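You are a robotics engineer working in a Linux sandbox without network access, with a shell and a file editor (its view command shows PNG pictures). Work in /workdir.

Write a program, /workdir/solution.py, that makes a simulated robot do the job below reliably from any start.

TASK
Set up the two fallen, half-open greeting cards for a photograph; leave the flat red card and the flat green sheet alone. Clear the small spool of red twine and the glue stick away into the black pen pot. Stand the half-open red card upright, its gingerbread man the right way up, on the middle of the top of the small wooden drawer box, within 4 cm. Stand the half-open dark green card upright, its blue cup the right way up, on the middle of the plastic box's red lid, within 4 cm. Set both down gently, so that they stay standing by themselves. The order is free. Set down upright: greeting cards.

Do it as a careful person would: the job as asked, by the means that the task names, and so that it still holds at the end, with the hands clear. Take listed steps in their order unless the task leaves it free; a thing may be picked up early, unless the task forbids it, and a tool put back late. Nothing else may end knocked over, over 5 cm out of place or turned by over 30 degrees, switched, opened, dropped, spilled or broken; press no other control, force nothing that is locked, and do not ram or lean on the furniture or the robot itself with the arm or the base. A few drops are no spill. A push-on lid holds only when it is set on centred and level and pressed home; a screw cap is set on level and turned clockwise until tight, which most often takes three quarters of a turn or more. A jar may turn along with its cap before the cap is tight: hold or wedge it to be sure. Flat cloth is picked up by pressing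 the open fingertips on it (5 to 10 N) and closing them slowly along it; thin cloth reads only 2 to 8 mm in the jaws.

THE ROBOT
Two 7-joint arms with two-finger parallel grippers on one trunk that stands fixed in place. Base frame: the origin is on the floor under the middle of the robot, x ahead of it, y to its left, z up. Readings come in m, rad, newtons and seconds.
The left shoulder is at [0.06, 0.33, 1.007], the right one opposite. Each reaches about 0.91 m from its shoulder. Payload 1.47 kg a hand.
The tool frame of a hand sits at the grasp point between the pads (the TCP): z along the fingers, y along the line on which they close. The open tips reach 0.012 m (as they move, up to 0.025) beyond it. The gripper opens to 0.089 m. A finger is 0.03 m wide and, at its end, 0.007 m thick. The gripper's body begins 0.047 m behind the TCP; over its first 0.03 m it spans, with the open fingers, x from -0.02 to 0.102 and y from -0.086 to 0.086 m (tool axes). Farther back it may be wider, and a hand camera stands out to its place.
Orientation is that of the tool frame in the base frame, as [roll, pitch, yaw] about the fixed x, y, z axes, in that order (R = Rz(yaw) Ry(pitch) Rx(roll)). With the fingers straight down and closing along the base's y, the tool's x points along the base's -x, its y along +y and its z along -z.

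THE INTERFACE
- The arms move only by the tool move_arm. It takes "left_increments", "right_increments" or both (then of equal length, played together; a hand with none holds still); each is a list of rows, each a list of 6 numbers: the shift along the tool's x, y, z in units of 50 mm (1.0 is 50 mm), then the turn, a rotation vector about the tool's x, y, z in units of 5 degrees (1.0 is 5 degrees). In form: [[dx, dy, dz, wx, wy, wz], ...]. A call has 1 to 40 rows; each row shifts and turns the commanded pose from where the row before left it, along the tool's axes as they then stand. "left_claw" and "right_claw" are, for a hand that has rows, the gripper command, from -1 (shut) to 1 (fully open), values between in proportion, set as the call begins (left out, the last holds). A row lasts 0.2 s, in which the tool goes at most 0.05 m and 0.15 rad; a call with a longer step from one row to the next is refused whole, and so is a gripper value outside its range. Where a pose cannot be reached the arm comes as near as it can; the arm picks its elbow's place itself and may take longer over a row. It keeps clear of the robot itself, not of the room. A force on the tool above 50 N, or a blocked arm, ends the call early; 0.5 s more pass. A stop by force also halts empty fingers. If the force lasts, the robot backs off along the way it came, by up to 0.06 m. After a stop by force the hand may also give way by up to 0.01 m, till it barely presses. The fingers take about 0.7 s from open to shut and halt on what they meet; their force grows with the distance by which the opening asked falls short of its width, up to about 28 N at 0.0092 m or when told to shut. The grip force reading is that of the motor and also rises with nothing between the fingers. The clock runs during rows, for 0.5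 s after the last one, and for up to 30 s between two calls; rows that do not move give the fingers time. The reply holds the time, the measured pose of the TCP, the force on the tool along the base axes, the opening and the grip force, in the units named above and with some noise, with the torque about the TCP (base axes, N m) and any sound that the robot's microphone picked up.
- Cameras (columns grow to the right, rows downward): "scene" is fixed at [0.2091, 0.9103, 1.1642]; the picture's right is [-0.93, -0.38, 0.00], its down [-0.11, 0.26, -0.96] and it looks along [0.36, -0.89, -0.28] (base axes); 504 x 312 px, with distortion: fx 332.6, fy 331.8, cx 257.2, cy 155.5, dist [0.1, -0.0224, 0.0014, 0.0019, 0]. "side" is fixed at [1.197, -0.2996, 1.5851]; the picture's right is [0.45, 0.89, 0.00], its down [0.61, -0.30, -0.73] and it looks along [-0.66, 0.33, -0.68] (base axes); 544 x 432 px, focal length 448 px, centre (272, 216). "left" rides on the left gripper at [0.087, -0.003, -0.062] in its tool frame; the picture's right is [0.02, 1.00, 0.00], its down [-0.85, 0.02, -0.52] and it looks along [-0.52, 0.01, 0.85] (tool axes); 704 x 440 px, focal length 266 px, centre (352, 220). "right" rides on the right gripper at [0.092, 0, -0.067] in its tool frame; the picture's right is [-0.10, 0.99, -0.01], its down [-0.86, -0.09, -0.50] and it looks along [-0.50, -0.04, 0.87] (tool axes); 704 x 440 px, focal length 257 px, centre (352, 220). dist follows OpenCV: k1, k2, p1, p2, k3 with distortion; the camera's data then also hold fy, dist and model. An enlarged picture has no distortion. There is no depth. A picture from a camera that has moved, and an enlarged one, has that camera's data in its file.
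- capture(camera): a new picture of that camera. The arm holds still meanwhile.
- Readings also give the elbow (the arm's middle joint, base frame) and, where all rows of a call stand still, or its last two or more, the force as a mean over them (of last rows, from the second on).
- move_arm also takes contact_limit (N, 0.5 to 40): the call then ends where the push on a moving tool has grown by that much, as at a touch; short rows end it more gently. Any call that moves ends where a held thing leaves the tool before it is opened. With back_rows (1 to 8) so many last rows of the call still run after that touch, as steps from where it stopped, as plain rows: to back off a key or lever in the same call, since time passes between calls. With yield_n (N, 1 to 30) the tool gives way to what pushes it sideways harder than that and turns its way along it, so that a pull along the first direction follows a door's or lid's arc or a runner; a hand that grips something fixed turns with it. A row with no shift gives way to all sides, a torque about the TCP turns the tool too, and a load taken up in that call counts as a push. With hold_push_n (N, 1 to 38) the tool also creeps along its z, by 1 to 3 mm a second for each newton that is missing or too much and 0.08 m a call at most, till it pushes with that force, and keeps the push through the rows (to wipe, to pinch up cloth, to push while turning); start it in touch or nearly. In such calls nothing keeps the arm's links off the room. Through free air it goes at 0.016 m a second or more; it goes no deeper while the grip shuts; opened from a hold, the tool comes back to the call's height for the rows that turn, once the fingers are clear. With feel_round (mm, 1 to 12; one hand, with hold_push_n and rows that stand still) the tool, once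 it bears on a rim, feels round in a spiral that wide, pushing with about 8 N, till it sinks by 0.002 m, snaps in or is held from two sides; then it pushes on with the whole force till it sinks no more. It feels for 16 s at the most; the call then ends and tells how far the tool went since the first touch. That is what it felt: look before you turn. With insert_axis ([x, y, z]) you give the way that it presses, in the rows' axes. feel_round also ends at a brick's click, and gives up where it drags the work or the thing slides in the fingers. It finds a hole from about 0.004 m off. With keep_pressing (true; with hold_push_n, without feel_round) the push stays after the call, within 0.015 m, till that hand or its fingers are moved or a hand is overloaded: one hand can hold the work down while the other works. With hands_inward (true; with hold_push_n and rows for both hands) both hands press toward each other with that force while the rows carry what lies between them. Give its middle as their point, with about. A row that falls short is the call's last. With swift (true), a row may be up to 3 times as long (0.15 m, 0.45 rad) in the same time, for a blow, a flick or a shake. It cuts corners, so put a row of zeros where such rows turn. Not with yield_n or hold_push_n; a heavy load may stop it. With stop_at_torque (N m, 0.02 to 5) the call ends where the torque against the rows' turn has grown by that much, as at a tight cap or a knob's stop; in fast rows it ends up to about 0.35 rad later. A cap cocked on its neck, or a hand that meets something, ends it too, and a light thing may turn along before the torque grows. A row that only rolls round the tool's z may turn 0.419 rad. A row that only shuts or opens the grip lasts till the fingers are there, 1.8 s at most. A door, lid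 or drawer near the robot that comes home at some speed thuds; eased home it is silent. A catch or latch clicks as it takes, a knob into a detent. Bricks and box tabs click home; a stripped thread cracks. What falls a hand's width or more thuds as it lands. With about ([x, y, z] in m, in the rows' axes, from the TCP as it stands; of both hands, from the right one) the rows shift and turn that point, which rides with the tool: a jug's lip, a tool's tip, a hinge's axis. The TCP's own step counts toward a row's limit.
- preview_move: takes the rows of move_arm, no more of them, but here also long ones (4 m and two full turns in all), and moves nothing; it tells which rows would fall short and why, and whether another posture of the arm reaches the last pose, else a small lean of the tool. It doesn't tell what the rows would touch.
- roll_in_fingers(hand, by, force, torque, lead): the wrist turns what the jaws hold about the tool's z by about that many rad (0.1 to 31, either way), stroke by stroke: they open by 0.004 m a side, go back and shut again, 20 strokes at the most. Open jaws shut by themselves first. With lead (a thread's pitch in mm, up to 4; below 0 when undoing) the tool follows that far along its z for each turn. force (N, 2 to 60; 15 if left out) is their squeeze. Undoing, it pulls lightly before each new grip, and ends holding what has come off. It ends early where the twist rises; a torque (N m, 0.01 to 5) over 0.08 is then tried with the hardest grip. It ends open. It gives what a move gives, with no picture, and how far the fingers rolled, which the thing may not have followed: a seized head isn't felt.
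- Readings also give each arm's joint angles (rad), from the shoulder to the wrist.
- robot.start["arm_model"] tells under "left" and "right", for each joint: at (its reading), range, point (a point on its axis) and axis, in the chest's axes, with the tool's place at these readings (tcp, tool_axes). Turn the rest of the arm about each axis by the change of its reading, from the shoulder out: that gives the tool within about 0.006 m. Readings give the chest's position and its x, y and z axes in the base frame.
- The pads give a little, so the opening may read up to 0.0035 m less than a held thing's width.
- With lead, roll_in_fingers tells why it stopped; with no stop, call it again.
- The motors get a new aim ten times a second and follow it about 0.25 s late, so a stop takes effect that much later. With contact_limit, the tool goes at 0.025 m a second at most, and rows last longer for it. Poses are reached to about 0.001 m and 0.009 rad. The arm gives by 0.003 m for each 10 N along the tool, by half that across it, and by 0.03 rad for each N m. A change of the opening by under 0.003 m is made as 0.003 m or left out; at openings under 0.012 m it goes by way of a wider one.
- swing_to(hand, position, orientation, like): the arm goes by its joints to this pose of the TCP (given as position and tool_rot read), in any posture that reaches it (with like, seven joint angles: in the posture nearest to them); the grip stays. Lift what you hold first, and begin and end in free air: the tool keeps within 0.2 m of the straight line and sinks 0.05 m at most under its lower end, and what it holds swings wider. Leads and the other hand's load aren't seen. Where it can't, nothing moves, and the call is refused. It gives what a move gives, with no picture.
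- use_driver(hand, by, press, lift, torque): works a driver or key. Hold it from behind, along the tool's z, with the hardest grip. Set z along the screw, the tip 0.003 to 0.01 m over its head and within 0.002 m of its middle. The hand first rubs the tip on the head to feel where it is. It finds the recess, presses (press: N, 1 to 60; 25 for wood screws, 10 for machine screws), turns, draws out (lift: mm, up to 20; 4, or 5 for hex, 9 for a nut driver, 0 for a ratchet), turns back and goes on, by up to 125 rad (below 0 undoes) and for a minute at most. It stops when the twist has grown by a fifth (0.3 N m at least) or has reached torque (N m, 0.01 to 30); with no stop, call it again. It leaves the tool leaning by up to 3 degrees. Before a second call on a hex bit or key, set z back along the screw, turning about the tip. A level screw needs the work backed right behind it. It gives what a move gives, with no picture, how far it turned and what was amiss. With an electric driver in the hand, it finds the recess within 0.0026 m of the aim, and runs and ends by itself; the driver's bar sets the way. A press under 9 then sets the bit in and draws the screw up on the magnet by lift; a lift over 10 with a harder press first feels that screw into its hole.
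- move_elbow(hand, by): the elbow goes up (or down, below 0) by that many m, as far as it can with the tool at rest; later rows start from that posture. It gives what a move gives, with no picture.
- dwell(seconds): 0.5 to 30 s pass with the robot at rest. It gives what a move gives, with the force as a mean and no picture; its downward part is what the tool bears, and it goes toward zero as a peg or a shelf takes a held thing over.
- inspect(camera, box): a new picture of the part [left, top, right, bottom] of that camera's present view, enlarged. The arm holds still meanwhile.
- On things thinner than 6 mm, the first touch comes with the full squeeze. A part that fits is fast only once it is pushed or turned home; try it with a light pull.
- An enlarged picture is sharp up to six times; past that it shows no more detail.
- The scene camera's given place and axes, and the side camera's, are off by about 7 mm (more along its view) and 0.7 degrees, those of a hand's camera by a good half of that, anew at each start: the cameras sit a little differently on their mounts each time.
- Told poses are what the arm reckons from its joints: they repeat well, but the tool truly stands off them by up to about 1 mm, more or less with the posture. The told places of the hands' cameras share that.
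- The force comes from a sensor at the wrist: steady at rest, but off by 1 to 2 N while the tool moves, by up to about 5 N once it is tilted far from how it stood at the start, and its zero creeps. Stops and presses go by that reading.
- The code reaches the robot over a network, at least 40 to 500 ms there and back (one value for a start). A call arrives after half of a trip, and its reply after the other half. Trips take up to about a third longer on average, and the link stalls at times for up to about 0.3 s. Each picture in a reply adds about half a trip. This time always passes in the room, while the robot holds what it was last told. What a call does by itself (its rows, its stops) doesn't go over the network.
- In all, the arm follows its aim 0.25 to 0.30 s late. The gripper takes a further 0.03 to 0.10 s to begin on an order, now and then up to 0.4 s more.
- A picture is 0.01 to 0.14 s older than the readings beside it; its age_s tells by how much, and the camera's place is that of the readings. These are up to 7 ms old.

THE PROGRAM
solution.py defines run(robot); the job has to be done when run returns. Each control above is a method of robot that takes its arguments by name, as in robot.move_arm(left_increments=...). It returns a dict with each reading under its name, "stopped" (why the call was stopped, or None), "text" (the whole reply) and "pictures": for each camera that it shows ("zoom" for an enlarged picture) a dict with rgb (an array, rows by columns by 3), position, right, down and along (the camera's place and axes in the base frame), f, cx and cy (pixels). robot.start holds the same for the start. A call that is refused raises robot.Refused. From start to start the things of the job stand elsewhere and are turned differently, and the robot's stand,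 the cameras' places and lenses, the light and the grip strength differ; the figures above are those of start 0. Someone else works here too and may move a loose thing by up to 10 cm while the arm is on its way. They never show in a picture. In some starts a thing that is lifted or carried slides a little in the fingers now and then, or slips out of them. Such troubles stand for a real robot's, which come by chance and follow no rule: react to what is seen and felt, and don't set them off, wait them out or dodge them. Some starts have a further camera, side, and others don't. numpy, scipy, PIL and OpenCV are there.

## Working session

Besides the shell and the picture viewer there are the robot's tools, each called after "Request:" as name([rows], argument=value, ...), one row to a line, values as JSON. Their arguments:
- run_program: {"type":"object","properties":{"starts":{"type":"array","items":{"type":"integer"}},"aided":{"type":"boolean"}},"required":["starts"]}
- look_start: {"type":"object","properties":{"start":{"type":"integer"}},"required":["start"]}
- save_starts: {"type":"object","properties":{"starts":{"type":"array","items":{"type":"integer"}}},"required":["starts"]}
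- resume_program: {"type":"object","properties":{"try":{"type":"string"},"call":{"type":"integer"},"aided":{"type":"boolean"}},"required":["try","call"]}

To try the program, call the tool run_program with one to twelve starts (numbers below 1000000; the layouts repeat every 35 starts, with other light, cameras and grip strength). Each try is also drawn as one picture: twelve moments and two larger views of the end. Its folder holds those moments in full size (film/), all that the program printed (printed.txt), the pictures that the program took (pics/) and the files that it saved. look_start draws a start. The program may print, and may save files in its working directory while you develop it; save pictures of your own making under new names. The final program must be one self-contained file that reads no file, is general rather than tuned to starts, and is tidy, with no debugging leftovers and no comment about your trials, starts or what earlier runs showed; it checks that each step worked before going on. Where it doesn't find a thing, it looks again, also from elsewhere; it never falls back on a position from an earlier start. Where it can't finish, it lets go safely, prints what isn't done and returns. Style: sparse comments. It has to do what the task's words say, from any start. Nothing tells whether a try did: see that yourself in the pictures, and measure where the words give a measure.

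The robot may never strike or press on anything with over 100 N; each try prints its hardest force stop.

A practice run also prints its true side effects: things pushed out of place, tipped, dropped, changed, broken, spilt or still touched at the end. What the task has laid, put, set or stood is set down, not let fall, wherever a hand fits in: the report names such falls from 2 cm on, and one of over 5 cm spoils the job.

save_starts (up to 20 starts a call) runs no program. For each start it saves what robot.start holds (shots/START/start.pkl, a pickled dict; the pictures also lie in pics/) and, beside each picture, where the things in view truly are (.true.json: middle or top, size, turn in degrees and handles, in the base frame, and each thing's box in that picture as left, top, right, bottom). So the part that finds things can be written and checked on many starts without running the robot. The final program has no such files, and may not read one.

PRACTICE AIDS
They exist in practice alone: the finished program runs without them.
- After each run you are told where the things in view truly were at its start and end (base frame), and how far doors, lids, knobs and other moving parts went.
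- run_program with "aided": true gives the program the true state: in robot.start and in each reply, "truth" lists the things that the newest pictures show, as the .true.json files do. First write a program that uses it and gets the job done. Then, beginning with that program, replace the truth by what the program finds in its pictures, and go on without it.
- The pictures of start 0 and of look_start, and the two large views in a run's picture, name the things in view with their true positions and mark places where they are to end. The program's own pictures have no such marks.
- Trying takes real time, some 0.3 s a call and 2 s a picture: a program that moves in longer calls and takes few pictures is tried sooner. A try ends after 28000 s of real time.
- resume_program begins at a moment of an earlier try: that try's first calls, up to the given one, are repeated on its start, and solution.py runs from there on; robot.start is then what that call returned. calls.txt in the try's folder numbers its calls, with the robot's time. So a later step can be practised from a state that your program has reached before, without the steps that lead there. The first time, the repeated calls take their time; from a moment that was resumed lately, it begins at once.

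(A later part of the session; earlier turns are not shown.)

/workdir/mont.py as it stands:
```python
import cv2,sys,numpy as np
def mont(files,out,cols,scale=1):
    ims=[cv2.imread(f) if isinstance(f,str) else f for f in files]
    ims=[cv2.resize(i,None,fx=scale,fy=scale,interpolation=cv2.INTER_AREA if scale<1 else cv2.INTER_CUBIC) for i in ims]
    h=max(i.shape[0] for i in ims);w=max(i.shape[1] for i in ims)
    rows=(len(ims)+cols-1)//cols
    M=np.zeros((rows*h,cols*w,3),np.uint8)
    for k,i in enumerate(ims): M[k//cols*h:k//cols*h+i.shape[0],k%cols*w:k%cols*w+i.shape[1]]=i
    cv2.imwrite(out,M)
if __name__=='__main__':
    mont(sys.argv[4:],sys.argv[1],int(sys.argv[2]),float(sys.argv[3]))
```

```bash
cd /workdir && cat src/c_view.py src/e_find.py
```

```text
# ---------------------------------------------------------------- pictures

def ramp(x, low, high):
    return np.clip((x - low) / (high - low), 0, 1)


def blur(image, sigma):
    return cv2.GaussianBlur(image, (0, 0), sigma)


class View:
    """One picture of a hand's camera, with the hand's own fingers masked out."""

    def __init__(self, picture, hand, tool, width):
        self.hand, self.rgb, self.f = hand, np.asarray(picture["rgb"], np.uint8), picture["f"]
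        self.middle = np.array([picture["cx"], picture["cy"]]) - 0.5
        self.T = self.told = camera_pose(picture)
        self.free, self.blurred, self.cast = np.ones(self.rgb.shape[:2], np.uint8), {}, 0
        balls = hand_balls(width, np.zeros(3))
        parts = [np.arange(13), np.r_[13, 14, 15, 32, 33, 34], np.r_[15, 32, 35]]  # a finger's pad, link and root
        parts += [part + np.where(part < FINGERS, 16, 6) for part in parts]
        corners = np.array([(x, y, z) for x in (-1, 1) for y in (-1, 1) for z in (-1, 1)])
        palm = corners * (0.03, 0.055, 0.02) + (0, 0, -0.065)
        for part in parts:
            self.cover(self.free, place(tool, (balls[part, None, :3] + corners * (balls[part, None, 3:] + 0.002))
                                        .reshape(-1, 3)), 0)
        self.cover(self.free, place(tool, palm), 0)

    def smooth(self, sigma=0.7):
        level = int(np.clip(np.round(np.log2(sigma / 0.7)), 0, 3))
        if level not in self.blurred:
            self.blurred[level] = blur(self.rgb, 0.7 * 2 ** level)
        return self.blurred[level]

    @cached_property
    def colours(self):
        r, g, b = (np.log(self.smooth() + np.float32(6)) - self.cast).transpose(2, 0, 1)
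        light, plain = np.exp((r + g + b) / 3), ramp(np.abs(r - g), 0.32, 0.17)
        maps = dict(red=ramp(r - g, 0.35, 0.57), green=ramp(g - r, 0.13, 0.33), dark=ramp(light, 80, 55) * plain,
                    grey=ramp(r - b, 0.3, -0.05) * ramp(light, 42, 60) * plain,
                    wood=ramp(r - b, 0.05, 0.2) * ramp(r - g, 0.47, 0.32) * ramp(r - g, -0.13, -0.03))
        return {name: np.uint8(255 * m) for name, m in maps.items()}

    @property
    def eye(self):
        return self.T[:3, 3]

    def project(self, points):
        c = (points - self.eye) @ self.T[:3, :3]
        return np.clip(c[..., :2] * (self.f / np.maximum(c[..., 2:], 1e-4)) + self.middle, -2e4, 2e4)

    def cover(self, mask, points, value):
        cv2.fillConvexPoly(mask, cv2.convexHull(np.round(self.project(points)).astype(np.int32)), value)

    def sample(self, image, points):
        pixels = self.project(points).astype(np.float32)
        flat = np.resize(pixels, (pixels.size // 2 // 256 + 1, 256, 2))
        values = cv2.remap(image, flat, None, cv2.INTER_LINEAR)
        return values.reshape(-1, *image.shape[2:])[:pixels.size // 2].reshape(*points.shape[:-1], *image.shape[2:])

    def flat(self, image, grid, z):
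        """The image as it would lie on the level plane at height z; rows go along x, columns along y."""
        corner, step, shape = grid
        plane = np.column_stack([step * Y, step * X, np.r_[corner, z] - self.eye])
        H = np.array([[self.f, 0, self.middle[0]], [0, self.f, self.middle[1]], [0, 0, 1]]) @ self.T[:3, :3].T @ plane
        out = cv2.warpPerspective(image, H, shape[::-1], flags=cv2.INTER_LINEAR | cv2.WARP_INVERSE_MAP)
        out[np.add.outer(H[2, 1] * np.arange(shape[0]), H[2, 0] * np.arange(shape[1])) + H[2, 2] < 0.01] = 0
        return out


def colour_cast(views):
    """A camera's tint and brightness, as logarithms. The least warm parts of the room are taken to be grey."""
    pixels = np.log(np.vstack([view.smooth()[view.free > 0][::7] for view in views]) + 6.0)
    clear = pixels[(pixels.mean(1) > np.log(50)) & (pixels.max(1) < np.log(250))]
    tint = np.percentile(clear - clear[:, :1], 85, axis=0)
    return np.float32(tint - tint.mean() + np.median(pixels.mean(1)) - np.log(100))


def grid_over(low, high, step):
    return np.array(low, float), step, tuple(int(n) for n in np.ceil(np.subtract(high, low) / step))


def desk_height(views, area):
    """The height at which the pictures, laid flat, agree best."""
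    grid = grid_over(*area, 0.008)
    layers = []
    for view in views:
        grey = np.log(view.rgb.mean(2, dtype=np.float32) + 8)
        layers.append(np.tanh(10 * (blur(grey, 2) - blur(grey, 6))) * view.free)
    heights = np.arange(0.6, 0.92, 0.005)
    agreement = []
    for z in heights:
        flats = np.array([view.flat(layer, grid, z) for view, layer in zip(views, layers)])
        agreement.append((flats.sum(0) ** 2).sum() / (flats ** 2).sum())
    return heights[np.argmax(agreement)]


# ---------------------------------------------------------------- finding things

def open_pixels(view, thing, others):
    """Where the picture is neither hand nor another thing that hides this one or has its colour."""
    mask = view.free.copy()
    for other in others:
        nearer = thing.T.any() and np.linalg.norm(other.centre - view.eye) < np.linalg.norm(thing.centre - view.eye)
        if other.name != "pen pot" and (nearer or other.shape.skin[0][0] == thing.shape.skin[0][0]):
            view.cover(mask, other.hull, 0)
    return mask


# Per outline sample: its place, the outward direction, offsets along that, the edge strength at each offset,
# the usual strength of the texture round it, and the size of a pixel there.
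Scan = namedtuple("Scan", "points out offsets strength texture pixel")


def scan(thing, view, mask, reach):
    """Edge strength across the thing's expected outline, averaged along it so that fine patterns cancel."""
    rows, R = thing.shape.outline, thing.T[:3, :3]
    sight = unit((view.eye - thing.T[:3, 3]) @ R - rows[:, :3])
    first, second = (sight * rows[:, 6:9]).sum(1), (sight * rows[:, 9:12]).sum(1)
    rim, out = first * second < 0, np.cross(rows[:, 3:6], sight)
    shown = (rim | (np.minimum(first, second) > 0.1) & (rows[:, 12] > 0)) & (np.linalg.norm(out, axis=1) > 0.25)
    if thing.name in CARDS:
        crossing = other_leaf(rows[:, :3], sight)
        rim, shown = rim & (crossing == 0), shown & (crossing <= 0)
    out = unit(out * (out * (rows[:, 6:9] + rows[:, 9:12])).sum(1)[:, None]) @ R.T
    points = place(thing.T, rows[:, :3])
    pixel = np.abs((points - view.eye) @ view.T[:3, 2]) / view.f
    offsets = np.maximum(reach / 7, 0.7 * pixel)[:, None] * np.arange(-8, 9)
    probes = points[:, None] + offsets[..., None] * out[:, None]
    k = shown & view.sample(mask, probes[:, 4:13:4]).all(1)
    lengthwise = 0.0015 * np.arange(-2, 3)[:, None, None, None] * (rows[k, None, 3:6] @ R.T)
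    rgb = view.sample(view.smooth(0.04 * reach / np.median(pixel)), probes[k] + lengthwise).mean(0)
    drop = (rgb[:, :-2] - rgb[:, 2:]) / (rgb.mean(1, keepdims=True) + 15)
    strength, inside = np.linalg.norm(drop, axis=2), view.sample(view.free, probes[k])
    if thing.shape.tint is not None:
        strength = np.where(rim[k, None], drop @ thing.shape.tint, 0.5 * strength)
    return Scan(points[k], out[k], offsets[k, 1:-1], np.maximum(strength, 0) * inside[:, :-2] * inside[:, 2:],
                np.median(np.abs(strength), axis=1), pixel[k])


def scan_all(thing, views, masks, reach):
    return Scan(*map(np.concatenate, zip(*(scan(thing, view, mask, reach) for view, mask in zip(views, masks)))))


def measure(edges, reach):
    """How far the pictured edges lie from the expected ones, and with what weight."""
    before, middle, after = edges.strength[:, :-2], edges.strength[:, 1:-1], edges.strength[:, 2:]
    clear = np.where((middle >= before) & (middle >= after), middle / (middle + 0.1), 0)
    clear = clear * np.exp(-0.5 * (edges.offsets[:, 1:-1] / np.maximum(0.7 * reach, 1.5 * edges.pixel[:, None])) ** 2)
    i, k = np.arange(len(clear)), clear.argmax(1)
    a, b, c = before[i, k], middle[i, k], after[i, k]
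    miss = edges.offsets[i, k + 1] + edges.offsets[:, 8] * np.clip((a - c) / (2 * (a - 2 * b + c) - 1e-6), -0.5, 0.5)
    return miss, clear[i, k] ** 2 / (0.001 ** 2 + edges.pixel ** 2)


def best_shift(thing, views, masks, play, frame, reach=0.012):
    """Of all small shifts, the one that lays most of the outline on edges."""
    edges = scan_all(thing, views, masks, reach)
    shifts = (np.indices((13, 13, 13)).reshape(3, -1).T - 6) * reach / 7
    shifts = shifts[(np.linalg.norm(shifts / play, axis=1) < 2.5) & (np.linalg.norm(shifts, axis=1) < reach)]
    at = np.clip(np.round(shifts @ frame.T @ edges.out.T / edges.offsets[:, 8]).astype(int) + 7, 0, 14)
    votes = 1 + (edges.strength / (edges.strength + 0.15))[np.arange(len(edges.out)), at].sum(1)
    return frame @ shifts[np.argmax(votes * (1 - 0.02 * ((shifts / play) ** 2).sum(1)))]


def resting(thing, floor):
    """The step (shift and turn) that would bring the thing to rest on a level floor."""
    ups = [thing.T[:3, :3] @ (rest[2] * (1, flip, flip)) for rest in thing.shape.rests for flip in (1, -1)]
    if thing.shape.turns == 0:
        axis = thing.T[:3, 2]
        ups = [axis, -axis] + [unit(Z - axis * axis[2] + 1e-9)] * (len(thing.shape.rests) > 1)
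    return np.r_[0, 0, floor - thing.hull[:, 2].min(), np.cross(max(ups, key=lambda v: v[2]), Z)]


WIDE, NARROW = (0.016, 0.011, 0.007, 0.004, 0.003), (0.005, 0.003, 0.002)


def fit(thing, views, others, play, floor=None, frame=np.eye(3), reaches=NARROW):
    """A copy of the thing with its outline drawn onto the pictured edges.

    play: how far it may well shift and turn, in the axes of `frame`, from where it is or from rest on `floor`.
    """
    masks = [open_pixels(view, thing, others) for view in views]
    shift, both = best_shift(thing, views, masks, play[:3], frame), np.kron(np.eye(2), frame)
    prior = both @ np.diag(np.array(play) ** -2.0) @ both.T
    starts = [thing] + [Thing(thing.name, shifted(thing.T, shift))] * int(np.linalg.norm(shift) > 0.002)
    return likeliest([settle(start, views, masks, prior, floor, reaches) for start in starts], 1.07)


def likeliest(things, favour=1.0):
    """The best of these fits; the first one's score counts so much more."""
    return max(things, key=lambda thing: thing.score * (favour if thing is things[0] else 1), default=None)


def settle(start, views, masks, prior, floor, reaches):
    new = Thing(start.name, start.T)
    for reach in reaches:
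        edges = scan_all(new, views, masks, reach)
        miss, weight = measure(edges, reach)
        J, step = np.hstack([edges.out, np.cross(edges.points - new.centre, edges.out)]), np.zeros(6)
        aim = new.step_to(start) if floor is None else resting(new, floor)
        for _ in range(4):
            w = 0.1 * weight / (1 + ((miss - J @ step) / (0.25 * reach)) ** 2)
            step = np.linalg.solve((J.T * w) @ J + prior, (J.T * w) @ miss + prior @ aim)
        new.nudge(step)
    new.support = outline_support(scan_all(new, views, masks, 0.005))
    new.score = new.support * colour_support(new, views, masks)
    return new


def outline_support(edges):
    """How clearly the outline lies on edges, 0 to 1, in the direction in which it does so least."""
    on, out = edges.strength[:, 6:9].max(1), edges.out
    clear = np.maximum(0, (on - edges.texture) / (on + edges.texture + 0.04))
    mean, slack = clear.sum() / (len(on) + 5), (2 + 0.03 * len(on)) * np.eye(3)
    by_direction = np.linalg.solve(out.T @ out + slack, (out.T * clear) @ out + mean * slack)
    return min(mean, np.linalg.eigvals(by_direction).real.min())


def colour_support(thing, views, masks):
    support = 1.0
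    for colour, points, weight, facing, least in thing.shape.skin:
        points, facing, shown, count = place(thing.T, points), facing @ thing.T[:3, :3].T, 0.0, 1.0
        for view, mask in zip(views, masks):
            seen = view.sample(mask, points) * 1.0 * ((unit(view.eye - points) * facing).sum(1) > least)
            shown, count = shown + seen @ view.sample(view.colours[colour], points) / 255, count + seen.sum()
        support *= ramp((shown + 0.4) / count, 0.1, 0.6) if weight > 0 else 1 + 0.5 * weight * shown / count
    return support


class Layers:
    """Colours and edges of several pictures, laid flat at any height and averaged."""

    STEP = 0.005

    def __init__(self, views, masks, area):
        self.views, self.masks, self.cache = views, masks, {}
        self.grid = grid_over(*area, self.STEP)

    def get(self, kind, z):
        key = kind, round(z / 0.003)
        if key not in self.cache:
            total, count = 0, 0.7
            for view, mask in zip(self.views, self.masks):
                seen = cv2.erode(view.flat(mask, self.grid, z), np.ones((3, 3))).astype(np.float32)
                if seen.any():
                    layer = self.edges(view, z) if kind == "edge" else view.flat(view.colours[kind], self.grid, z) / 255
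                    total, count = total + layer * seen, count + seen
            self.cache[key] = np.broadcast_to(total / count, self.grid[2])
        return self.cache[key]

    def edges(self, view, z):
        """Complex: the size tells how clear an edge is, the angle is twice that of its normal."""
        corner, step, (rows, columns) = self.grid
        finer = corner - step / 4, step / 2, (2 * rows, 2 * columns)
        flat = np.log(view.flat(view.smooth(), finer, z) + np.float32(15))
        gx, gy = cv2.Sobel(flat, -1, 0, 1, scale=0.25), cv2.Sobel(flat, -1, 1, 0, scale=0.25)
        ones = np.ones((1, 3))
        twice = np.dstack([cv2.transform(gx * gx - gy * gy, ones), cv2.transform(2 * gx * gy, ones)])
        twice /= cv2.transform(gx * gx + gy * gy, ones)[..., None] + 0.01
        twice = blur(cv2.resize(twice, (columns, rows), interpolation=cv2.INTER_AREA), 0.7)
        return twice @ np.array([1, 1j], np.complex64)


def guesses(name, views, others, area, floor, rests, count):
    """The best places and turns of a thing at rest, by trying them all."""
    shape, margin = SHAPES[name], 34
    masks = [open_pixels(view, Thing(name, np.zeros((4, 4))), others) for view in views]
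    layers = Layers(views, masks, (np.subtract(area[0], margin * Layers.STEP), np.add(area[1], margin * Layers.STEP)))
    rows, columns = np.array(layers.grid[2]) - 2 * margin
    found = []
    for rest in rests:
        T = pose(-rest @ shape.centre, rest)
        T[2, 3] += floor - place(T, shape.hull)[:, 2].min()
        probes = []
        for colour, points, weight, facing, _ in shape.skin:
            points = place(T, points[facing @ rest[2] > -0.3])
            probes += [(layers.get(colour, round(p[2] / 0.006) * 0.006), p, 0, weight / len(points)) for p in points]
        points, along = place(T, shape.outline[:, :3]), shape.outline[:, 3:6] @ rest.T
        level = np.abs(along[:, 2]) < 0.01
        level &= points[:, 2] > points[level, 2].max() - 0.003
        probes += [(layers.get("edge", points[level, 2].mean()), p, np.arctan2(t[1], t[0]), -1.5 / level.sum())
                   for p, t in zip(points[level], along[level])]
        best, best_yaw = np.full((rows, columns), -9, np.float32), np.zeros((rows, columns))
        span = 2 * np.pi / max(1, shape.turns) if shape.turns or rest[2, 2] < 0.5 else 0.01
        for yaw in np.arange(0, span, min(0.3, 0.008 / shape.half.max())):
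            score, R = np.zeros((rows, columns), np.float32), turn(yaw * Z)[:2, :2] / Layers.STEP
            for layer, p, angle, weight in probes:
                i, j = np.round(R @ p[:2]).astype(int) + margin
                part = layer[i:i + rows, j:j + columns]
                score += weight * ((part * np.exp(-2j * (angle + yaw))).real if np.iscomplexobj(part) else part)
            best_yaw[score > best] = yaw
            best = np.maximum(best, score)
        peaks = np.argwhere((best >= cv2.dilate(best, np.ones((5, 5)))) & (best > 0.1))
        for i, j in peaks[np.argsort(-best[tuple(peaks.T)])[:count]]:
            where = pose(np.r_[area[0] + Layers.STEP * np.array([i, j]), 0], turn(best_yaw[i, j] * Z))
            found.append(Thing(name, where @ T))
    return found


def leaning_guesses(name, views, others, area, floor, count=8):
    """Poses of a card that may lean on something: random ones, improved until they fit its colour in all pictures."""
    shape, random, maps = SHAPES[name], np.random.default_rng(0), []
    for view in views:
        seen = open_pixels(view, Thing(name, np.zeros((4, 4))), others)
        maps.append(blur((view.colours[shape.skin[0][0]] / np.float32(255) - 0.4) * seen, 1.5))
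    inner = 0.94 * (shape.outline[::3, :3] - shape.centre)
    probes, weights = np.vstack([inner, 1.2 * inner]), np.repeat([1, -0.6], len(inner))

    def shown(points):
        return sum(view.sample(image, points) for view, image in zip(views, maps))

    def scores(centres, turns):
        points = centres[:, None] + probes @ turns.transpose(0, 2, 1)
        return shown(points) @ weights - 1e4 * np.maximum(0, floor - points[:, :len(inner), 2].min(1))

    low, high = area
    cells = random.uniform((*low, floor + 0.03), (*high, floor + 0.2), (int(2e5 * np.prod(high - low)), 3))
    centres = cells[random.choice(np.argsort(-shown(cells[:, None] + 0.3 * inner[::6]).sum(1))[:200], 3000)]
    turns = Rotation.from_quat(random.normal(size=(3000, 4))).as_matrix()
    best = np.argsort(-scores(centres, turns))[:120]
    for size in np.geomspace(0.3, 0.02, 30):
        steps = size * random.normal(size=(120, 8, 6)) * (np.arange(8) > 0)[:, None]
        centres = (centres[best, None] + 0.04 * steps[..., :3]).reshape(-1, 3)
        turns = turn(steps[..., 3:].reshape(-1, 3)) @ np.repeat(turns[best], 8, 0)
        score = scores(centres, turns)
        best = score.reshape(120, 8).argmax(1) + 8 * np.arange(120)
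    found = []
    for k in best[np.argsort(-score[best])]:
        T = pose(centres[k] - turns[k] @ shape.centre, turns[k])
        if all(np.dot(gap(other.T, same), (10, 1)) > 0.3 for other in found for same in (T, T @ FLIP)):
            found.append(Thing(name, T))
    return found[:count]


def calibrate(things, views, offsets, reaches=(0.014, 0.01, 0.007, 0.005, 0.004, 0.003, 0.003)):
    """Fit the things and the small offset of each hand's camera on its bracket together."""
    size = 6 * (len(things) + len(HANDS))
    for reach in reaches:
        blocks, prior, aim = [], np.zeros((size // 6, 6)), np.zeros((size // 6, 6))
        for k, thing in enumerate(things):
            aim[k, 3:] = resting(thing, 0)[3:]
            prior[k] = [0.03 ** -2] * 3 + [(0.1 if thing.name in CARDS else 0.002) ** -2] * 2 + [0.3 ** -2]
            others = [other for other in things if other is not thing]
            for view in views:
                edges = scan(thing, view, open_pixels(view, thing, others), reach)
                (points, out, *_), (miss, weight) = edges, measure(edges, reach)
                J, R = np.zeros((len(points), size // 6, 6)), view.T[:3, :3]
                J[:, k] = np.hstack([out, np.cross(points - thing.centre, out)])
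                J[:, len(things) + HANDS.index(view.hand)] = -np.hstack([out @ R, np.cross(points - view.eye, out) @ R])
                blocks.append((J.reshape(-1, size), miss, weight / (3 + 1e-6 * weight.sum() / 2)))
        for k, hand in enumerate(HANDS, len(things)):
            aim[k] = -np.r_[offsets[hand][:3, 3], turn_of(offsets[hand][:3, :3])]
            prior[k] = np.repeat([0.004, 0.007], 3) ** -2
        J, miss, weight = map(np.concatenate, zip(*blocks))
        step = np.zeros(size)
        for _ in range(4):
            w = weight / (1 + ((miss - J @ step) / (0.25 * reach)) ** 2)
            step = np.linalg.solve((J.T * w) @ J + np.diag(prior.ravel()), (J.T * w) @ miss + (prior * aim).ravel())
        steps = step.reshape(-1, 6)
        for thing, part in zip(things, steps):
            thing.nudge(part)
        for hand, part in zip(HANDS, steps[len(things):]):
            offsets[hand] = offsets[hand] @ pose(part[:3], turn(part[3:]))
        for view in views:
            view.T = view.told @ offsets[view.hand]
```

Request:
run_program(starts=[2100,2101,2102,2103,2104,2105,2106,2107,2108,2109,2110,2111])

```text
start 2100: the program ran to its end; ended at 362 s after 216 calls; force stops 0; side effects: none; picture: runs/034_start2100/film.png
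truly, at the start (base frame, m): twine spool middle [0.63, 0.205, 0.78], turned -84.0 degrees; pen pot middle [0.744, 0.196, 0.819], turned 53.0 degrees; glue stick middle [0.493, 0.501, 0.812], turned 122.0 degrees; gingerbread greeting card middle [0.522, 0.16, 0.792], turned -61.0 degrees; small drawer box middle [0.804, -0.01, 0.828], turned -80.0 degrees; cocoa thank-you card middle [0.577, -0.283, 0.792], turned -59.0 degrees; lid middle [0.579, -0.023, 0.823], turned -89.0 degrees; scrap box middle [0.579, -0.023, 0.794], turned -89.0 degrees
truly, at the end (base frame, m): twine spool middle [0.751, 0.188, 0.79], turned -162.0 degrees; pen pot middle [0.743, 0.195, 0.819], turned 52.0 degrees; glue stick middle [0.726, 0.202, 0.823], turned 90.0 degrees; gingerbread greeting card middle [0.808, -0.024, 0.966], turned -156.0 degrees; small drawer box middle [0.804, -0.01, 0.828], turned -80.0 degrees; cocoa thank-you card middle [0.592, -0.03, 0.902], turned -105.0 degrees; lid middle [0.579, -0.023, 0.823], turned -89.0 degrees
truly, parts that move: pull tab slides from 0 (shut) to 12 (open) mm: 0 at the start, 0 to 0 on the way, 0 at the end; buttons drawer slides from 0 (shut) to 95 (open) mm: 0 at the start, 0 to 0 on the way, 0 at the end; bells drawer slides from 0 (shut) to 95 (open) mm: 0 at the start, 0 to 0 on the way, 0 at the end; twine drawer slides from 0 (shut) to 95 (open) mm: 0 at the start, 0 to 0 on the way, 0 at the end; foam drawer slides from 0 (shut) to 95 (open) mm: 0 at the start, 0 to 0 on the way, 0 at the end; gems drawer slides from 0 (shut) to 95 (open) mm: 0 at the start, 0 to 0 on the way, 0 at the end; spare drawer slides from 0 (shut) to 95 (open) mm: 0 at the start, 0 to 0 on the way, 0 at the end; front of the card base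 turns from 0 (shut) to 178 (open) degrees: -0 at the start, -0 to -0 on the way, -0 at the end
Trying again: the left arm stopped: stopped in row 4 (left hand): the held thing left the tool; the commanded pose is now the measured one
All done.

start 2101: the program ran to its end; ended at 470 s after 286 calls; force stops 0; side effects: none; picture: runs/034_start2101/film.png
truly, at the start (base frame, m): twine spool middle [0.662, 0.026, 0.774], turned -96.0 degrees; pen pot middle [0.869, 0.045, 0.814], turned 7.0 degrees; glue stick middle [0.529, 0.031, 0.807], turned -6.0 degrees; gingerbread greeting card middle [0.589, -0.027, 0.804], turned -81.0 degrees; small drawer box middle [0.774, -0.228, 0.822], turned -85.0 degrees; cocoa thank-you card middle [0.505, -0.438, 0.787], turned -72.0 degrees; lid middle [0.544, -0.193, 0.818], turned -92.0 degrees; scrap box middle [0.544, -0.193, 0.789], turned -92.0 degrees
truly, at the end (base frame, m): twine spool middle [0.857, 0.061, 0.785], turned -68.0 degrees; pen pot middle [0.869, 0.045, 0.814], turned 7.0 degrees; glue stick middle [0.891, 0.043, 0.817], turned 33.0 degrees; gingerbread greeting card middle [0.76, -0.23, 0.96], turned 109.0 degrees; small drawer box middle [0.774, -0.228, 0.822], turned -85.0 degrees; cocoa thank-you card middle [0.556, -0.201, 0.896], turned -107.0 degrees; lid middle [0.544, -0.193, 0.818], turned -92.0 degrees
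truly, parts that move: buttons drawer slides from 0 (shut) to 95 (open) mm: 0 at the start, 0 to 0 on the way, 0 at the end; foam drawer slides from 0 (shut) to 95 (open) mm: 0 at the start, 0 to 0 on the way, 0 at the end; bells drawer slides from 0 (shut) to 95 (open) mm: 0 at the start, 0 to 0 on the way, 0 at the end; twine drawer slides from 0 (shut) to 95 (open) mm: 0 at the start, 0 to 0 on the way, 0 at the end; spare drawer slides from 0 (shut) to 95 (open) mm: 0 at the start, 0 to 0 on the way, 0 at the end; gems drawer slides from 0 (shut) to 95 (open) mm: 0 at the start, 0 to 0 on the way, 0 at the end; pull tab slides from 0 (shut) to 12 (open) mm: 0 at the start, 0 to 0 on the way, 0 at the end; blending foam slides from 0 (shut) to 5 (open) mm: -0 at the start, -0 to -0 on the way, -0 at the end
Trying again: the red card isn't where it should be
All done.

start 2102: the program ran to its end; ended at 335 s after 202 calls; force stops 0; side effects: none; picture: runs/034_start2102/film.png
truly, at the start (base frame, m): twine spool middle [0.598, 0.14, 0.773], turned -89.0 degrees; pen pot middle [0.809, 0.172, 0.813], turned 81.0 degrees; glue stick middle [0.441, 0.246, 0.806], turned -148.0 degrees; gingerbread greeting card middle [0.486, 0.105, 0.786], turned -66.0 degrees; small drawer box middle [0.751, -0.094, 0.821], turned -80.0 degrees; cocoa thank-you card middle [0.504, -0.341, 0.786], turned -64.0 degrees; lid middle [0.52, -0.101, 0.817], turned -89.0 degrees; scrap box middle [0.52, -0.101, 0.788], turned -89.0 degrees
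truly, at the end (base frame, m): twine spool middle [0.825, 0.166, 0.784], turned -135.0 degrees; pen pot middle [0.809, 0.172, 0.813], turned 81.0 degrees; glue stick middle [0.793, 0.176, 0.816], turned -103.0 degrees; gingerbread greeting card middle [0.741, -0.105, 0.959], turned 144.0 degrees; small drawer box middle [0.751, -0.094, 0.821], turned -80.0 degrees; cocoa thank-you card middle [0.534, -0.109, 0.895], turned -106.0 degrees; lid middle [0.52, -0.101, 0.817], turned -89.0 degrees
truly, parts that move: pull tab slides from 0 (shut) to 12 (open) mm: 0 at the start, 0 to 0 on the way, 0 at the end; buttons drawer slides from 0 (shut) to 95 (open) mm: 0 at the start, 0 to 0 on the way, 0 at the end; bells drawer slides from 0 (shut) to 95 (open) mm: 0 at the start, 0 to 0 on the way, 0 at the end; foam drawer slides from 0 (shut) to 95 (open) mm: 0 at the start, 0 to 0 on the way, 0 at the end; twine drawer slides from 0 (shut) to 95 (open) mm: 0 at the start, 0 to 0 on the way, 0 at the end; gems drawer slides from 0 (shut) to 95 (open) mm: 0 at the start, 0 to 0 on the way, 0 at the end; spare drawer slides from 0 (shut) to 95 (open) mm: 0 at the start, 0 to 0 on the way, 0 at the end; glass cleaner spray trigger turns from 0 (shut) to 20 (open) degrees: -0 at the start, -0 to -0 on the way, -0 at the end
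All done.

start 2103: the program ran to its end; ended at 415 s after 226 calls; force stops 0; side effects: none; picture: runs/034_start2103/film.png
truly, at the start (base frame, m): twine spool middle [0.654, 0.193, 0.773], turned -85.0 degrees; pen pot middle [0.777, 0.182, 0.812], turned -10.0 degrees; glue stick middle [0.494, 0.251, 0.805], turned -156.0 degrees; gingerbread greeting card middle [0.545, 0.149, 0.785], turned -61.0 degrees; small drawer box middle [0.83, -0.022, 0.821], turned -83.0 degrees; cocoa thank-you card middle [0.596, -0.294, 0.785], turned -60.0 degrees; lid middle [0.588, -0.051, 0.816], turned -85.0 degrees; scrap box middle [0.588, -0.051, 0.787], turned -85.0 degrees
truly, at the end (base frame, m): twine spool middle [0.789, 0.177, 0.783], turned -164.0 degrees; pen pot middle [0.778, 0.182, 0.812], turned -10.0 degrees; glue stick middle [0.763, 0.192, 0.816], turned -105.0 degrees; gingerbread greeting card middle [0.831, -0.038, 0.959], turned -159.0 degrees; small drawer box middle [0.83, -0.022, 0.821], turned -83.0 degrees; cocoa thank-you card middle [0.601, -0.056, 0.895], turned -101.0 degrees; lid middle [0.588, -0.051, 0.816], turned -85.0 degrees
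truly, parts that move: pull tab slides from 0 (shut) to 12 (open) mm: 0 at the start, 0 to 0 on the way, 0 at the end; buttons drawer slides from 0 (shut) to 95 (open) mm: 0 at the start, 0 to 0 on the way, 0 at the end; bells drawer slides from 0 (shut) to 95 (open) mm: 0 at the start, 0 to 0 on the way, 0 at the end; twine drawer slides from 0 (shut) to 95 (open) mm: 0 at the start, 0 to 0 on the way, 0 at the end; foam drawer slides from 0 (shut) to 95 (open) mm: 0 at the start, 0 to 0 on the way, 0 at the end; gems drawer slides from 0 (shut) to 95 (open) mm: 0 at the start, 0 to 0 on the way, 0 at the end; spare drawer slides from 0 (shut) to 95 (open) mm: 0 at the start, 0 to 0 on the way, 0 at the end; heat tool switch slides from 0 (shut) to 8 (open) mm: 0 at the start, 0 to 0 on the way, 0 at the end
Trying again: the red card isn't where it should be
All done.

start 2104: the program ran to its end; ended at 391 s after 224 calls; force stops 0; side effects: none; picture: runs/034_start2104/film.png
truly, at the start (base frame, m): twine spool middle [0.65, 0.134, 0.776], turned -88.0 degrees; pen pot middle [0.86, 0.2, 0.816], turned 108.0 degrees; glue stick middle [0.464, 0.117, 0.809], turned 162.0 degrees; gingerbread greeting card middle [0.555, 0.103, 0.789], turned -79.0 degrees; small drawer box middle [0.806, -0.096, 0.824], turned -84.0 degrees; cocoa thank-you card middle [0.562, -0.349, 0.789], turned -64.0 degrees; lid middle [0.583, -0.094, 0.82], turned -71.0 degrees; scrap box middle [0.583, -0.094, 0.791], turned -71.0 degrees
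truly, at the end (base frame, m): twine spool middle [0.854, 0.189, 0.787], turned 22.0 degrees; pen pot middle [0.859, 0.201, 0.816], turned 108.0 degrees; glue stick middle [0.876, 0.21, 0.819], turned 123.0 degrees; gingerbread greeting card middle [0.79, -0.093, 0.962], turned 94.0 degrees; small drawer box middle [0.806, -0.096, 0.824], turned -84.0 degrees; cocoa thank-you card middle [0.57, -0.091, 0.899], turned 93.0 degrees; lid middle [0.583, -0.094, 0.82], turned -71.0 degrees
truly, parts that move: pull tab slides from 0 (shut) to 12 (open) mm: 0 at the start, 0 to 0 on the way, 0 at the end; buttons drawer slides from 0 (shut) to 95 (open) mm: 0 at the start, 0 to 0 on the way, 0 at the end; bells drawer slides from 0 (shut) to 95 (open) mm: 0 at the start, 0 to 0 on the way, 0 at the end; foam drawer slides from 0 (shut) to 95 (open) mm: 0 at the start, 0 to 0 on the way, 0 at the end; twine drawer slides from 0 (shut) to 95 (open) mm: 0 at the start, 0 to 0 on the way, 0 at the end; gems drawer slides from 0 (shut) to 95 (open) mm: 0 at the start, 0 to 0 on the way, 0 at the end; spare drawer slides from 0 (shut) to 95 (open) mm: 0 at the start, 0 to 0 on the way, 0 at the end; heat tool switch slides from 0 (shut) to 8 (open) mm: 0 at the start, 0 to 0 on the way, 0 at the end
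Trying again: the left arm stopped: stopped in row 6 (left hand): the held thing left the tool; the commanded pose is now the measured one
All done.

start 2105: the program ran to its end; ended at 334 s after 197 calls; force stops 0; side effects: none; picture: runs/034_start2105/film.png
truly, at the start (base frame, m): twine spool middle [0.457, 0.487, 0.77], turned -52.0 degrees; pen pot middle [0.59, 0.685, 0.81], turned -110.0 degrees; glue stick middle [0.131, 0.552, 0.803], turned 123.0 degrees; gingerbread greeting card middle [0.39, 0.392, 0.782], turned -29.0 degrees; small drawer box middle [0.721, 0.395, 0.818], turned -45.0 degrees; cocoa thank-you card middle [0.672, 0.047, 0.782], turned -27.0 degrees; lid middle [0.54, 0.267, 0.813], turned -48.0 degrees; buttons drawer middle [0.648, 0.455, 0.839], slid to 0.0 (shut 0.0, open 0.095); foam drawer middle [0.648, 0.455, 0.778], slid to 0.0 (shut 0.0, open 0.095); scrap box middle [0.54, 0.267, 0.784], turned -48.0 degrees; pull tab middle [0.496, 0.729, 0.762], slid to 0.0 (shut 0.0, open 0.012); bells drawer middle [0.714, 0.388, 0.839], slid to 0.0 (shut 0.0, open 0.095)
truly, at the end (base frame, m): twine spool middle [0.605, 0.679, 0.781], turned 20.0 degrees; pen pot middle [0.59, 0.685, 0.81], turned -111.0 degrees; glue stick middle [0.568, 0.694, 0.813], turned 157.0 degrees; gingerbread greeting card middle [0.729, 0.382, 0.956], turned -136.0 degrees; small drawer box middle [0.721, 0.395, 0.818], turned -45.0 degrees; cocoa thank-you card middle [0.542, 0.252, 0.896], turned -154.0 degrees; lid middle [0.54, 0.267, 0.814], turned -48.0 degrees
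truly, parts that move: buttons drawer slides from 0 (shut) to 95 (open) mm: 0 at the start, 0 to 0 on the way, 0 at the end; foam drawer slides from 0 (shut) to 95 (open) mm: 0 at the start, 0 to 0 on the way, 0 at the end; pull tab slides from 0 (shut) to 12 (open) mm: 0 at the start, 0 to 0 on the way, 0 at the end; bells drawer slides from 0 (shut) to 95 (open) mm: 0 at the start, 0 to 0 on the way, 0 at the end; twine drawer slides from 0 (shut) to 95 (open) mm: 0 at the start, 0 to 0 on the way, 0 at the end; gems drawer slides from 0 (shut) to 95 (open) mm: 0 at the start, 0 to 0 on the way, 0 at the end; spare drawer slides from 0 (shut) to 95 (open) mm: 0 at the start, 0 to 0 on the way, 0 at the end; blending foam slides from 0 (shut) to 5 (open) mm: -0 at the start, -0 to -0 on the way, -0 at the end
All done.

start 2106: the program ran to its end; ended at 363 s after 199 calls; force stops 0; side effects: none; picture: runs/034_start2106/film.png
truly, at the start (base frame, m): twine spool middle [0.615, 0.094, 0.775], turned -91.0 degrees; pen pot middle [0.782, 0.134, 0.815], turned -155.0 degrees; glue stick middle [0.562, 0.193, 0.808], turned -68.0 degrees; gingerbread greeting card middle [0.503, 0.062, 0.788], turned -68.0 degrees; small drawer box middle [0.762, -0.144, 0.823], turned -82.0 degrees; cocoa thank-you card middle [0.505, -0.384, 0.788], turned -66.0 degrees; lid middle [0.523, -0.138, 0.819], turned -101.0 degrees; scrap box middle [0.523, -0.138, 0.79], turned -101.0 degrees
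truly, at the end (base frame, m): twine spool middle [0.793, 0.127, 0.786], turned -115.0 degrees; pen pot middle [0.781, 0.134, 0.815], turned -155.0 degrees; glue stick middle [0.761, 0.141, 0.818], turned -57.0 degrees; gingerbread greeting card middle [0.768, -0.158, 0.961], turned -143.0 degrees; small drawer box middle [0.762, -0.144, 0.823], turned -82.0 degrees; cocoa thank-you card middle [0.534, -0.148, 0.898], turned -116.0 degrees; lid middle [0.523, -0.138, 0.819], turned -101.0 degrees
truly, parts that move: pull tab slides from 0 (shut) to 12 (open) mm: 0 at the start, 0 to 0 on the way, 0 at the end; buttons drawer slides from 0 (shut) to 95 (open) mm: 0 at the start, 0 to 0 on the way, 0 at the end; bells drawer slides from 0 (shut) to 95 (open) mm: 0 at the start, 0 to 0 on the way, 0 at the end; foam drawer slides from 0 (shut) to 95 (open) mm: 0 at the start, 0 to 0 on the way, 0 at the end; gems drawer slides from 0 (shut) to 95 (open) mm: 0 at the start, 0 to 0 on the way, 0 at the end; twine drawer slides from 0 (shut) to 95 (open) mm: 0 at the start, 0 to 0 on the way, 0 at the end; spare drawer slides from 0 (shut) to 95 (open) mm: 0 at the start, 0 to 0 on the way, 0 at the end; heat tool switch slides from 0 (shut) to 8 (open) mm: 0 at the start, 0 to 0 on the way, 0 at the end
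All done.

start 2107: the program ran to its end; ended at 346 s after 201 calls; force stops 0; side effects: none; picture: runs/034_start2107/film.png
truly, at the start (base frame, m): twine spool middle [0.638, 0.092, 0.78], turned -92.0 degrees; pen pot middle [0.757, 0.098, 0.819], turned 111.0 degrees; glue stick middle [0.553, 0.295, 0.812], turned -85.0 degrees; gingerbread greeting card middle [0.524, 0.063, 0.792], turned -69.0 degrees; small drawer box middle [0.775, -0.141, 0.828], turned -92.0 degrees; cocoa thank-you card middle [0.516, -0.383, 0.792], turned -68.0 degrees; lid middle [0.541, -0.131, 0.823], turned -86.0 degrees; scrap box middle [0.541, -0.131, 0.794], turned -86.0 degrees
truly, at the end (base frame, m): twine spool middle [0.765, 0.093, 0.79], turned -131.0 degrees; pen pot middle [0.755, 0.098, 0.819], turned 111.0 degrees; glue stick middle [0.738, 0.102, 0.823], turned -103.0 degrees; gingerbread greeting card middle [0.779, -0.154, 0.966], turned -153.0 degrees; small drawer box middle [0.775, -0.141, 0.828], turned -92.0 degrees; cocoa thank-you card middle [0.553, -0.138, 0.902], turned -102.0 degrees; lid middle [0.541, -0.131, 0.823], turned -86.0 degrees
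truly, parts that move: pull tab slides from 0 (shut) to 12 (open) mm: 0 at the start, 0 to 0 on the way, 0 at the end; buttons drawer slides from 0 (shut) to 95 (open) mm: 0 at the start, 0 to 0 on the way, 0 at the end; bells drawer slides from 0 (shut) to 95 (open) mm: 0 at the start, 0 to 0 on the way, 0 at the end; foam drawer slides from 0 (shut) to 95 (open) mm: 0 at the start, 0 to 0 on the way, 0 at the end; gems drawer slides from 0 (shut) to 95 (open) mm: 0 at the start, 0 to 0 on the way, 0 at the end; twine drawer slides from 0 (shut) to 95 (open) mm: 0 at the start, 0 to 0 on the way, 0 at the end; spare drawer slides from 0 (shut) to 95 (open) mm: 0 at the start, 0 to 0 on the way, 0 at the end; heat tool switch slides from 0 (shut) to 8 (open) mm: 0 at the start, 0 to 0 on the way, 0 at the end
All done.

start 2108: the program ran to its end; ended at 407 s after 200 calls; force stops 0; side effects: none; picture: runs/034_start2108/film.png
truly, at the start (base frame, m): twine spool middle [0.606, 0.178, 0.776], turned -89.0 degrees; pen pot middle [0.775, 0.198, 0.815], turned 112.0 degrees; glue stick middle [0.431, 0.38, 0.808], turned 17.0 degrees; gingerbread greeting card middle [0.495, 0.143, 0.788], turned -66.0 degrees; small drawer box middle [0.759, -0.049, 0.824], turned -89.0 degrees; cocoa thank-you card middle [0.512, -0.303, 0.788], turned -64.0 degrees; lid middle [0.539, -0.053, 0.819], turned -93.0 degrees; scrap box middle [0.539, -0.053, 0.79], turned -93.0 degrees; ink pad lid middle [0.613, -0.262, 0.791], turned -89.0 degrees
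truly, at the end (base frame, m): twine spool middle [0.783, 0.201, 0.786], turned -96.0 degrees; pen pot middle [0.773, 0.198, 0.815], turned 112.0 degrees; glue stick middle [0.756, 0.191, 0.819], turned -54.0 degrees; gingerbread greeting card middle [0.763, -0.061, 0.962], turned -150.0 degrees; small drawer box middle [0.759, -0.049, 0.824], turned -89.0 degrees; cocoa thank-you card middle [0.551, -0.06, 0.898], turned -108.0 degrees; lid middle [0.539, -0.053, 0.819], turned -93.0 degrees
truly, parts that move: pull tab slides from 0 (shut) to 12 (open) mm: 0 at the start, 0 to 0 on the way, 0 at the end; buttons drawer slides from 0 (shut) to 95 (open) mm: 0 at the start, 0 to 0 on the way, 0 at the end; bells drawer slides from 0 (shut) to 95 (open) mm: 0 at the start, 0 to 0 on the way, 0 at the end; twine drawer slides from 0 (shut) to 95 (open) mm: 0 at the start, 0 to 0 on the way, 0 at the end; foam drawer slides from 0 (shut) to 95 (open) mm: 0 at the start, 0 to 0 on the way, 0 at the end; gems drawer slides from 0 (shut) to 95 (open) mm: 0 at the start, 0 to 0 on the way, 0 at the end; spare drawer slides from 0 (shut) to 95 (open) mm: 0 at the start, 0 to 0 on the way, 0 at the end; heat tool switch slides from 0 (shut) to 8 (open) mm: 0 at the start, 0 to 0 on the way, 0 at the end
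All done.

start 2109: the program ran to its end; ended at 396 s after 220 calls; force stops 0; side effects: none; picture: runs/034_start2109/film.png
truly, at the start (base frame, m): twine spool middle [0.612, 0.012, 0.782], turned -96.0 degrees; pen pot middle [0.728, -0.02, 0.822], turned 95.0 degrees; glue stick middle [0.488, 0.271, 0.815], turned 6.0 degrees; gingerbread greeting card middle [0.497, -0.009, 0.794], turned -73.0 degrees; small drawer box middle [0.74, -0.239, 0.83], turned -90.0 degrees; cocoa thank-you card middle [0.457, -0.454, 0.794], turned -72.0 degrees; lid middle [0.501, -0.204, 0.826], turned -89.0 degrees; scrap box middle [0.501, -0.204, 0.797], turned -89.0 degrees
truly, at the end (base frame, m): twine spool middle [0.737, -0.021, 0.793], turned -129.0 degrees; pen pot middle [0.728, -0.018, 0.822], turned 94.0 degrees; glue stick middle [0.712, -0.009, 0.825], turned -18.0 degrees; gingerbread greeting card middle [0.74, -0.252, 0.968], turned -167.0 degrees; small drawer box middle [0.74, -0.239, 0.83], turned -90.0 degrees; cocoa thank-you card middle [0.514, -0.213, 0.904], turned -105.0 degrees; lid middle [0.501, -0.204, 0.826], turned -89.0 degrees
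truly, parts that move: buttons drawer slides from 0 (shut) to 95 (open) mm: 0 at the start, 0 to 0 on the way, 0 at the end; foam drawer slides from 0 (shut) to 95 (open) mm: 0 at the start, 0 to 0 on the way, 0 at the end; pull tab slides from 0 (shut) to 12 (open) mm: 0 at the start, 0 to 0 on the way, 0 at the end; bells drawer slides from 0 (shut) to 95 (open) mm: 0 at the start, 0 to 0 on the way, 0 at the end; twine drawer slides from 0 (shut) to 95 (open) mm: 0 at the start, 0 to 0 on the way, 0 at the end; spare drawer slides from 0 (shut) to 95 (open) mm: 0 at the start, 0 to 0 on the way, 0 at the end; gems drawer slides from 0 (shut) to 95 (open) mm: 0 at the start, 0 to 0 on the way, 0 at the end; blending foam slides from 0 (shut) to 5 (open) mm: -0 at the start, -0 to -0 on the way, -0 at the end
Trying again: the green card isn't where it should be
All done.

start 2110: the program ran to its end; ended at 342 s after 200 calls; force stops 0; side effects: none; picture: runs/034_start2110/film.png
truly, at the start (base frame, m): twine spool middle [0.604, 0.13, 0.776], turned -92.0 degrees; pen pot middle [0.719, 0.107, 0.816], turned -160.0 degrees; glue stick middle [0.574, 0.31, 0.809], turned 137.0 degrees; gingerbread greeting card middle [0.491, 0.099, 0.788], turned -68.0 degrees; small drawer box middle [0.748, -0.11, 0.824], turned -88.0 degrees; cocoa thank-you card middle [0.487, -0.347, 0.788], turned -67.0 degrees; lid middle [0.517, -0.088, 0.819], turned -95.0 degrees; scrap box middle [0.517, -0.088, 0.79], turned -95.0 degrees
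truly, at the end (base frame, m): twine spool middle [0.732, 0.111, 0.787], turned -100.0 degrees; pen pot middle [0.719, 0.107, 0.816], turned -160.0 degrees; glue stick middle [0.701, 0.114, 0.819], turned 113.0 degrees; gingerbread greeting card middle [0.753, -0.123, 0.962], turned -148.0 degrees; small drawer box middle [0.748, -0.11, 0.824], turned -88.0 degrees; cocoa thank-you card middle [0.529, -0.098, 0.898], turned -111.0 degrees; lid middle [0.517, -0.088, 0.82], turned -95.0 degrees
truly, parts that move: pull tab slides from 0 (shut) to 12 (open) mm: 0 at the start, 0 to 0 on the way, 0 at the end; buttons drawer slides from 0 (shut) to 95 (open) mm: 0 at the start, 0 to 0 on the way, 0 at the end; bells drawer slides from 0 (shut) to 95 (open) mm: 0 at the start, 0 to 0 on the way, 0 at the end; foam drawer slides from 0 (shut) to 95 (open) mm: 0 at the start, 0 to 0 on the way, 0 at the end; twine drawer slides from 0 (shut) to 95 (open) mm: 0 at the start, 0 to 0 on the way, 0 at the end; gems drawer slides from 0 (shut) to 95 (open) mm: 0 at the start, 0 to 0 on the way, 0 at the end; spare drawer slides from 0 (shut) to 95 (open) mm: 0 at the start, 0 to 0 on the way, 0 at the end; blending foam slides from 0 (shut) to 5 (open) mm: -0 at the start, -0 to -0 on the way, -0 at the end
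All done.

start 2111: the program ran to its end; ended at 407 s after 226 calls; force stops 0; side effects: none; picture: runs/034_start2111/film.png
truly, at the start (base frame, m): twine spool middle [0.567, 0.146, 0.776], turned -87.0 degrees; pen pot middle [0.77, 0.228, 0.816], turned -91.0 degrees; glue stick middle [0.409, 0.327, 0.809], turned -87.0 degrees; gingerbread greeting card middle [0.457, 0.106, 0.788], turned -64.0 degrees; small drawer box middle [0.728, -0.075, 0.824], turned -87.0 degrees; cocoa thank-you card middle [0.492, -0.339, 0.788], turned -62.0 degrees; lid middle [0.508, -0.082, 0.82], turned -105.0 degrees; scrap box middle [0.508, -0.082, 0.79], turned -105.0 degrees
truly, at the end (base frame, m): twine spool middle [0.78, 0.221, 0.787], turned -65.0 degrees; pen pot middle [0.77, 0.228, 0.816], turned -91.0 degrees; glue stick middle [0.756, 0.236, 0.819], turned -36.0 degrees; gingerbread greeting card middle [0.736, -0.086, 0.962], turned -133.0 degrees; small drawer box middle [0.728, -0.075, 0.824], turned -87.0 degrees; cocoa thank-you card middle [0.518, -0.092, 0.898], turned -121.0 degrees; lid middle [0.508, -0.082, 0.82], turned -105.0 degrees
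truly, parts that move: pull tab slides from 0 (shut) to 12 (open) mm: 0 at the start, 0 to 0 on the way, 0 at the end; buttons drawer slides from 0 (shut) to 95 (open) mm: 0 at the start, 0 to 0 on the way, 0 at the end; bells drawer slides from 0 (shut) to 95 (open) mm: 0 at the start, 0 to 0 on the way, 0 at the end; foam drawer slides from 0 (shut) to 95 (open) mm: 0 at the start, 0 to 0 on the way, 0 at the end; twine drawer slides from 0 (shut) to 95 (open) mm: 0 at the start, 0 to 0 on the way, 0 at the end; gems drawer slides from 0 (shut) to 95 (open) mm: 0 at the start, 0 to 0 on the way, 0 at the end; spare drawer slides from 0 (shut) to 95 (open) mm: 0 at the start, 0 to 0 on the way, 0 at the end; blending foam slides from 0 (shut) to 5 (open) mm: -0 at the start, -0 to -0 on the way, -0 at the end
Trying again: the spool isn't where it should be
All done.
```

```bash
cd /workdir && cat ends.py && python ends.py 034 && ls runs/034_start2100/film runs/034_start2100/pics | head -30
```

```text
import sys,glob,cv2
from mont import mont
ims=[]
for r in sorted(glob.glob(f'runs/{sys.argv[1]}_*')):
    im=cv2.imread(sorted(glob.glob(r+'/film/*scene*'))[-1]) if glob.glob(r+'/film/*scene*') else cv2.imread(r+'/film.png')[400:600,960:1280]
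    im=cv2.resize(im,(504,312)); cv2.putText(im,r[9:],(4,16),0,0.55,(0,255,255),2); ims.append(im)
mont(ims,'v/a.png',4,0.9)
runs/034_start2100/film:
00_0s.png
01_19s.png
02_36s.png
03_78s.png
04_99s.png
05_118s.png
06_142s.png
07_171s.png
08_211s.png
09_262s.png
10_314s.png
11_362s.png

runs/034_start2100/pics:
000_left.json
000_left.png
000_right.json
000_right.png
000_scene.json
000_scene.png
000_side.json
000_side.png
004_zoom.json
004_zoom.png
006_zoom.json
006_zoom.png
009_zoom.json
009_zoom.png
011_zoom.json
```

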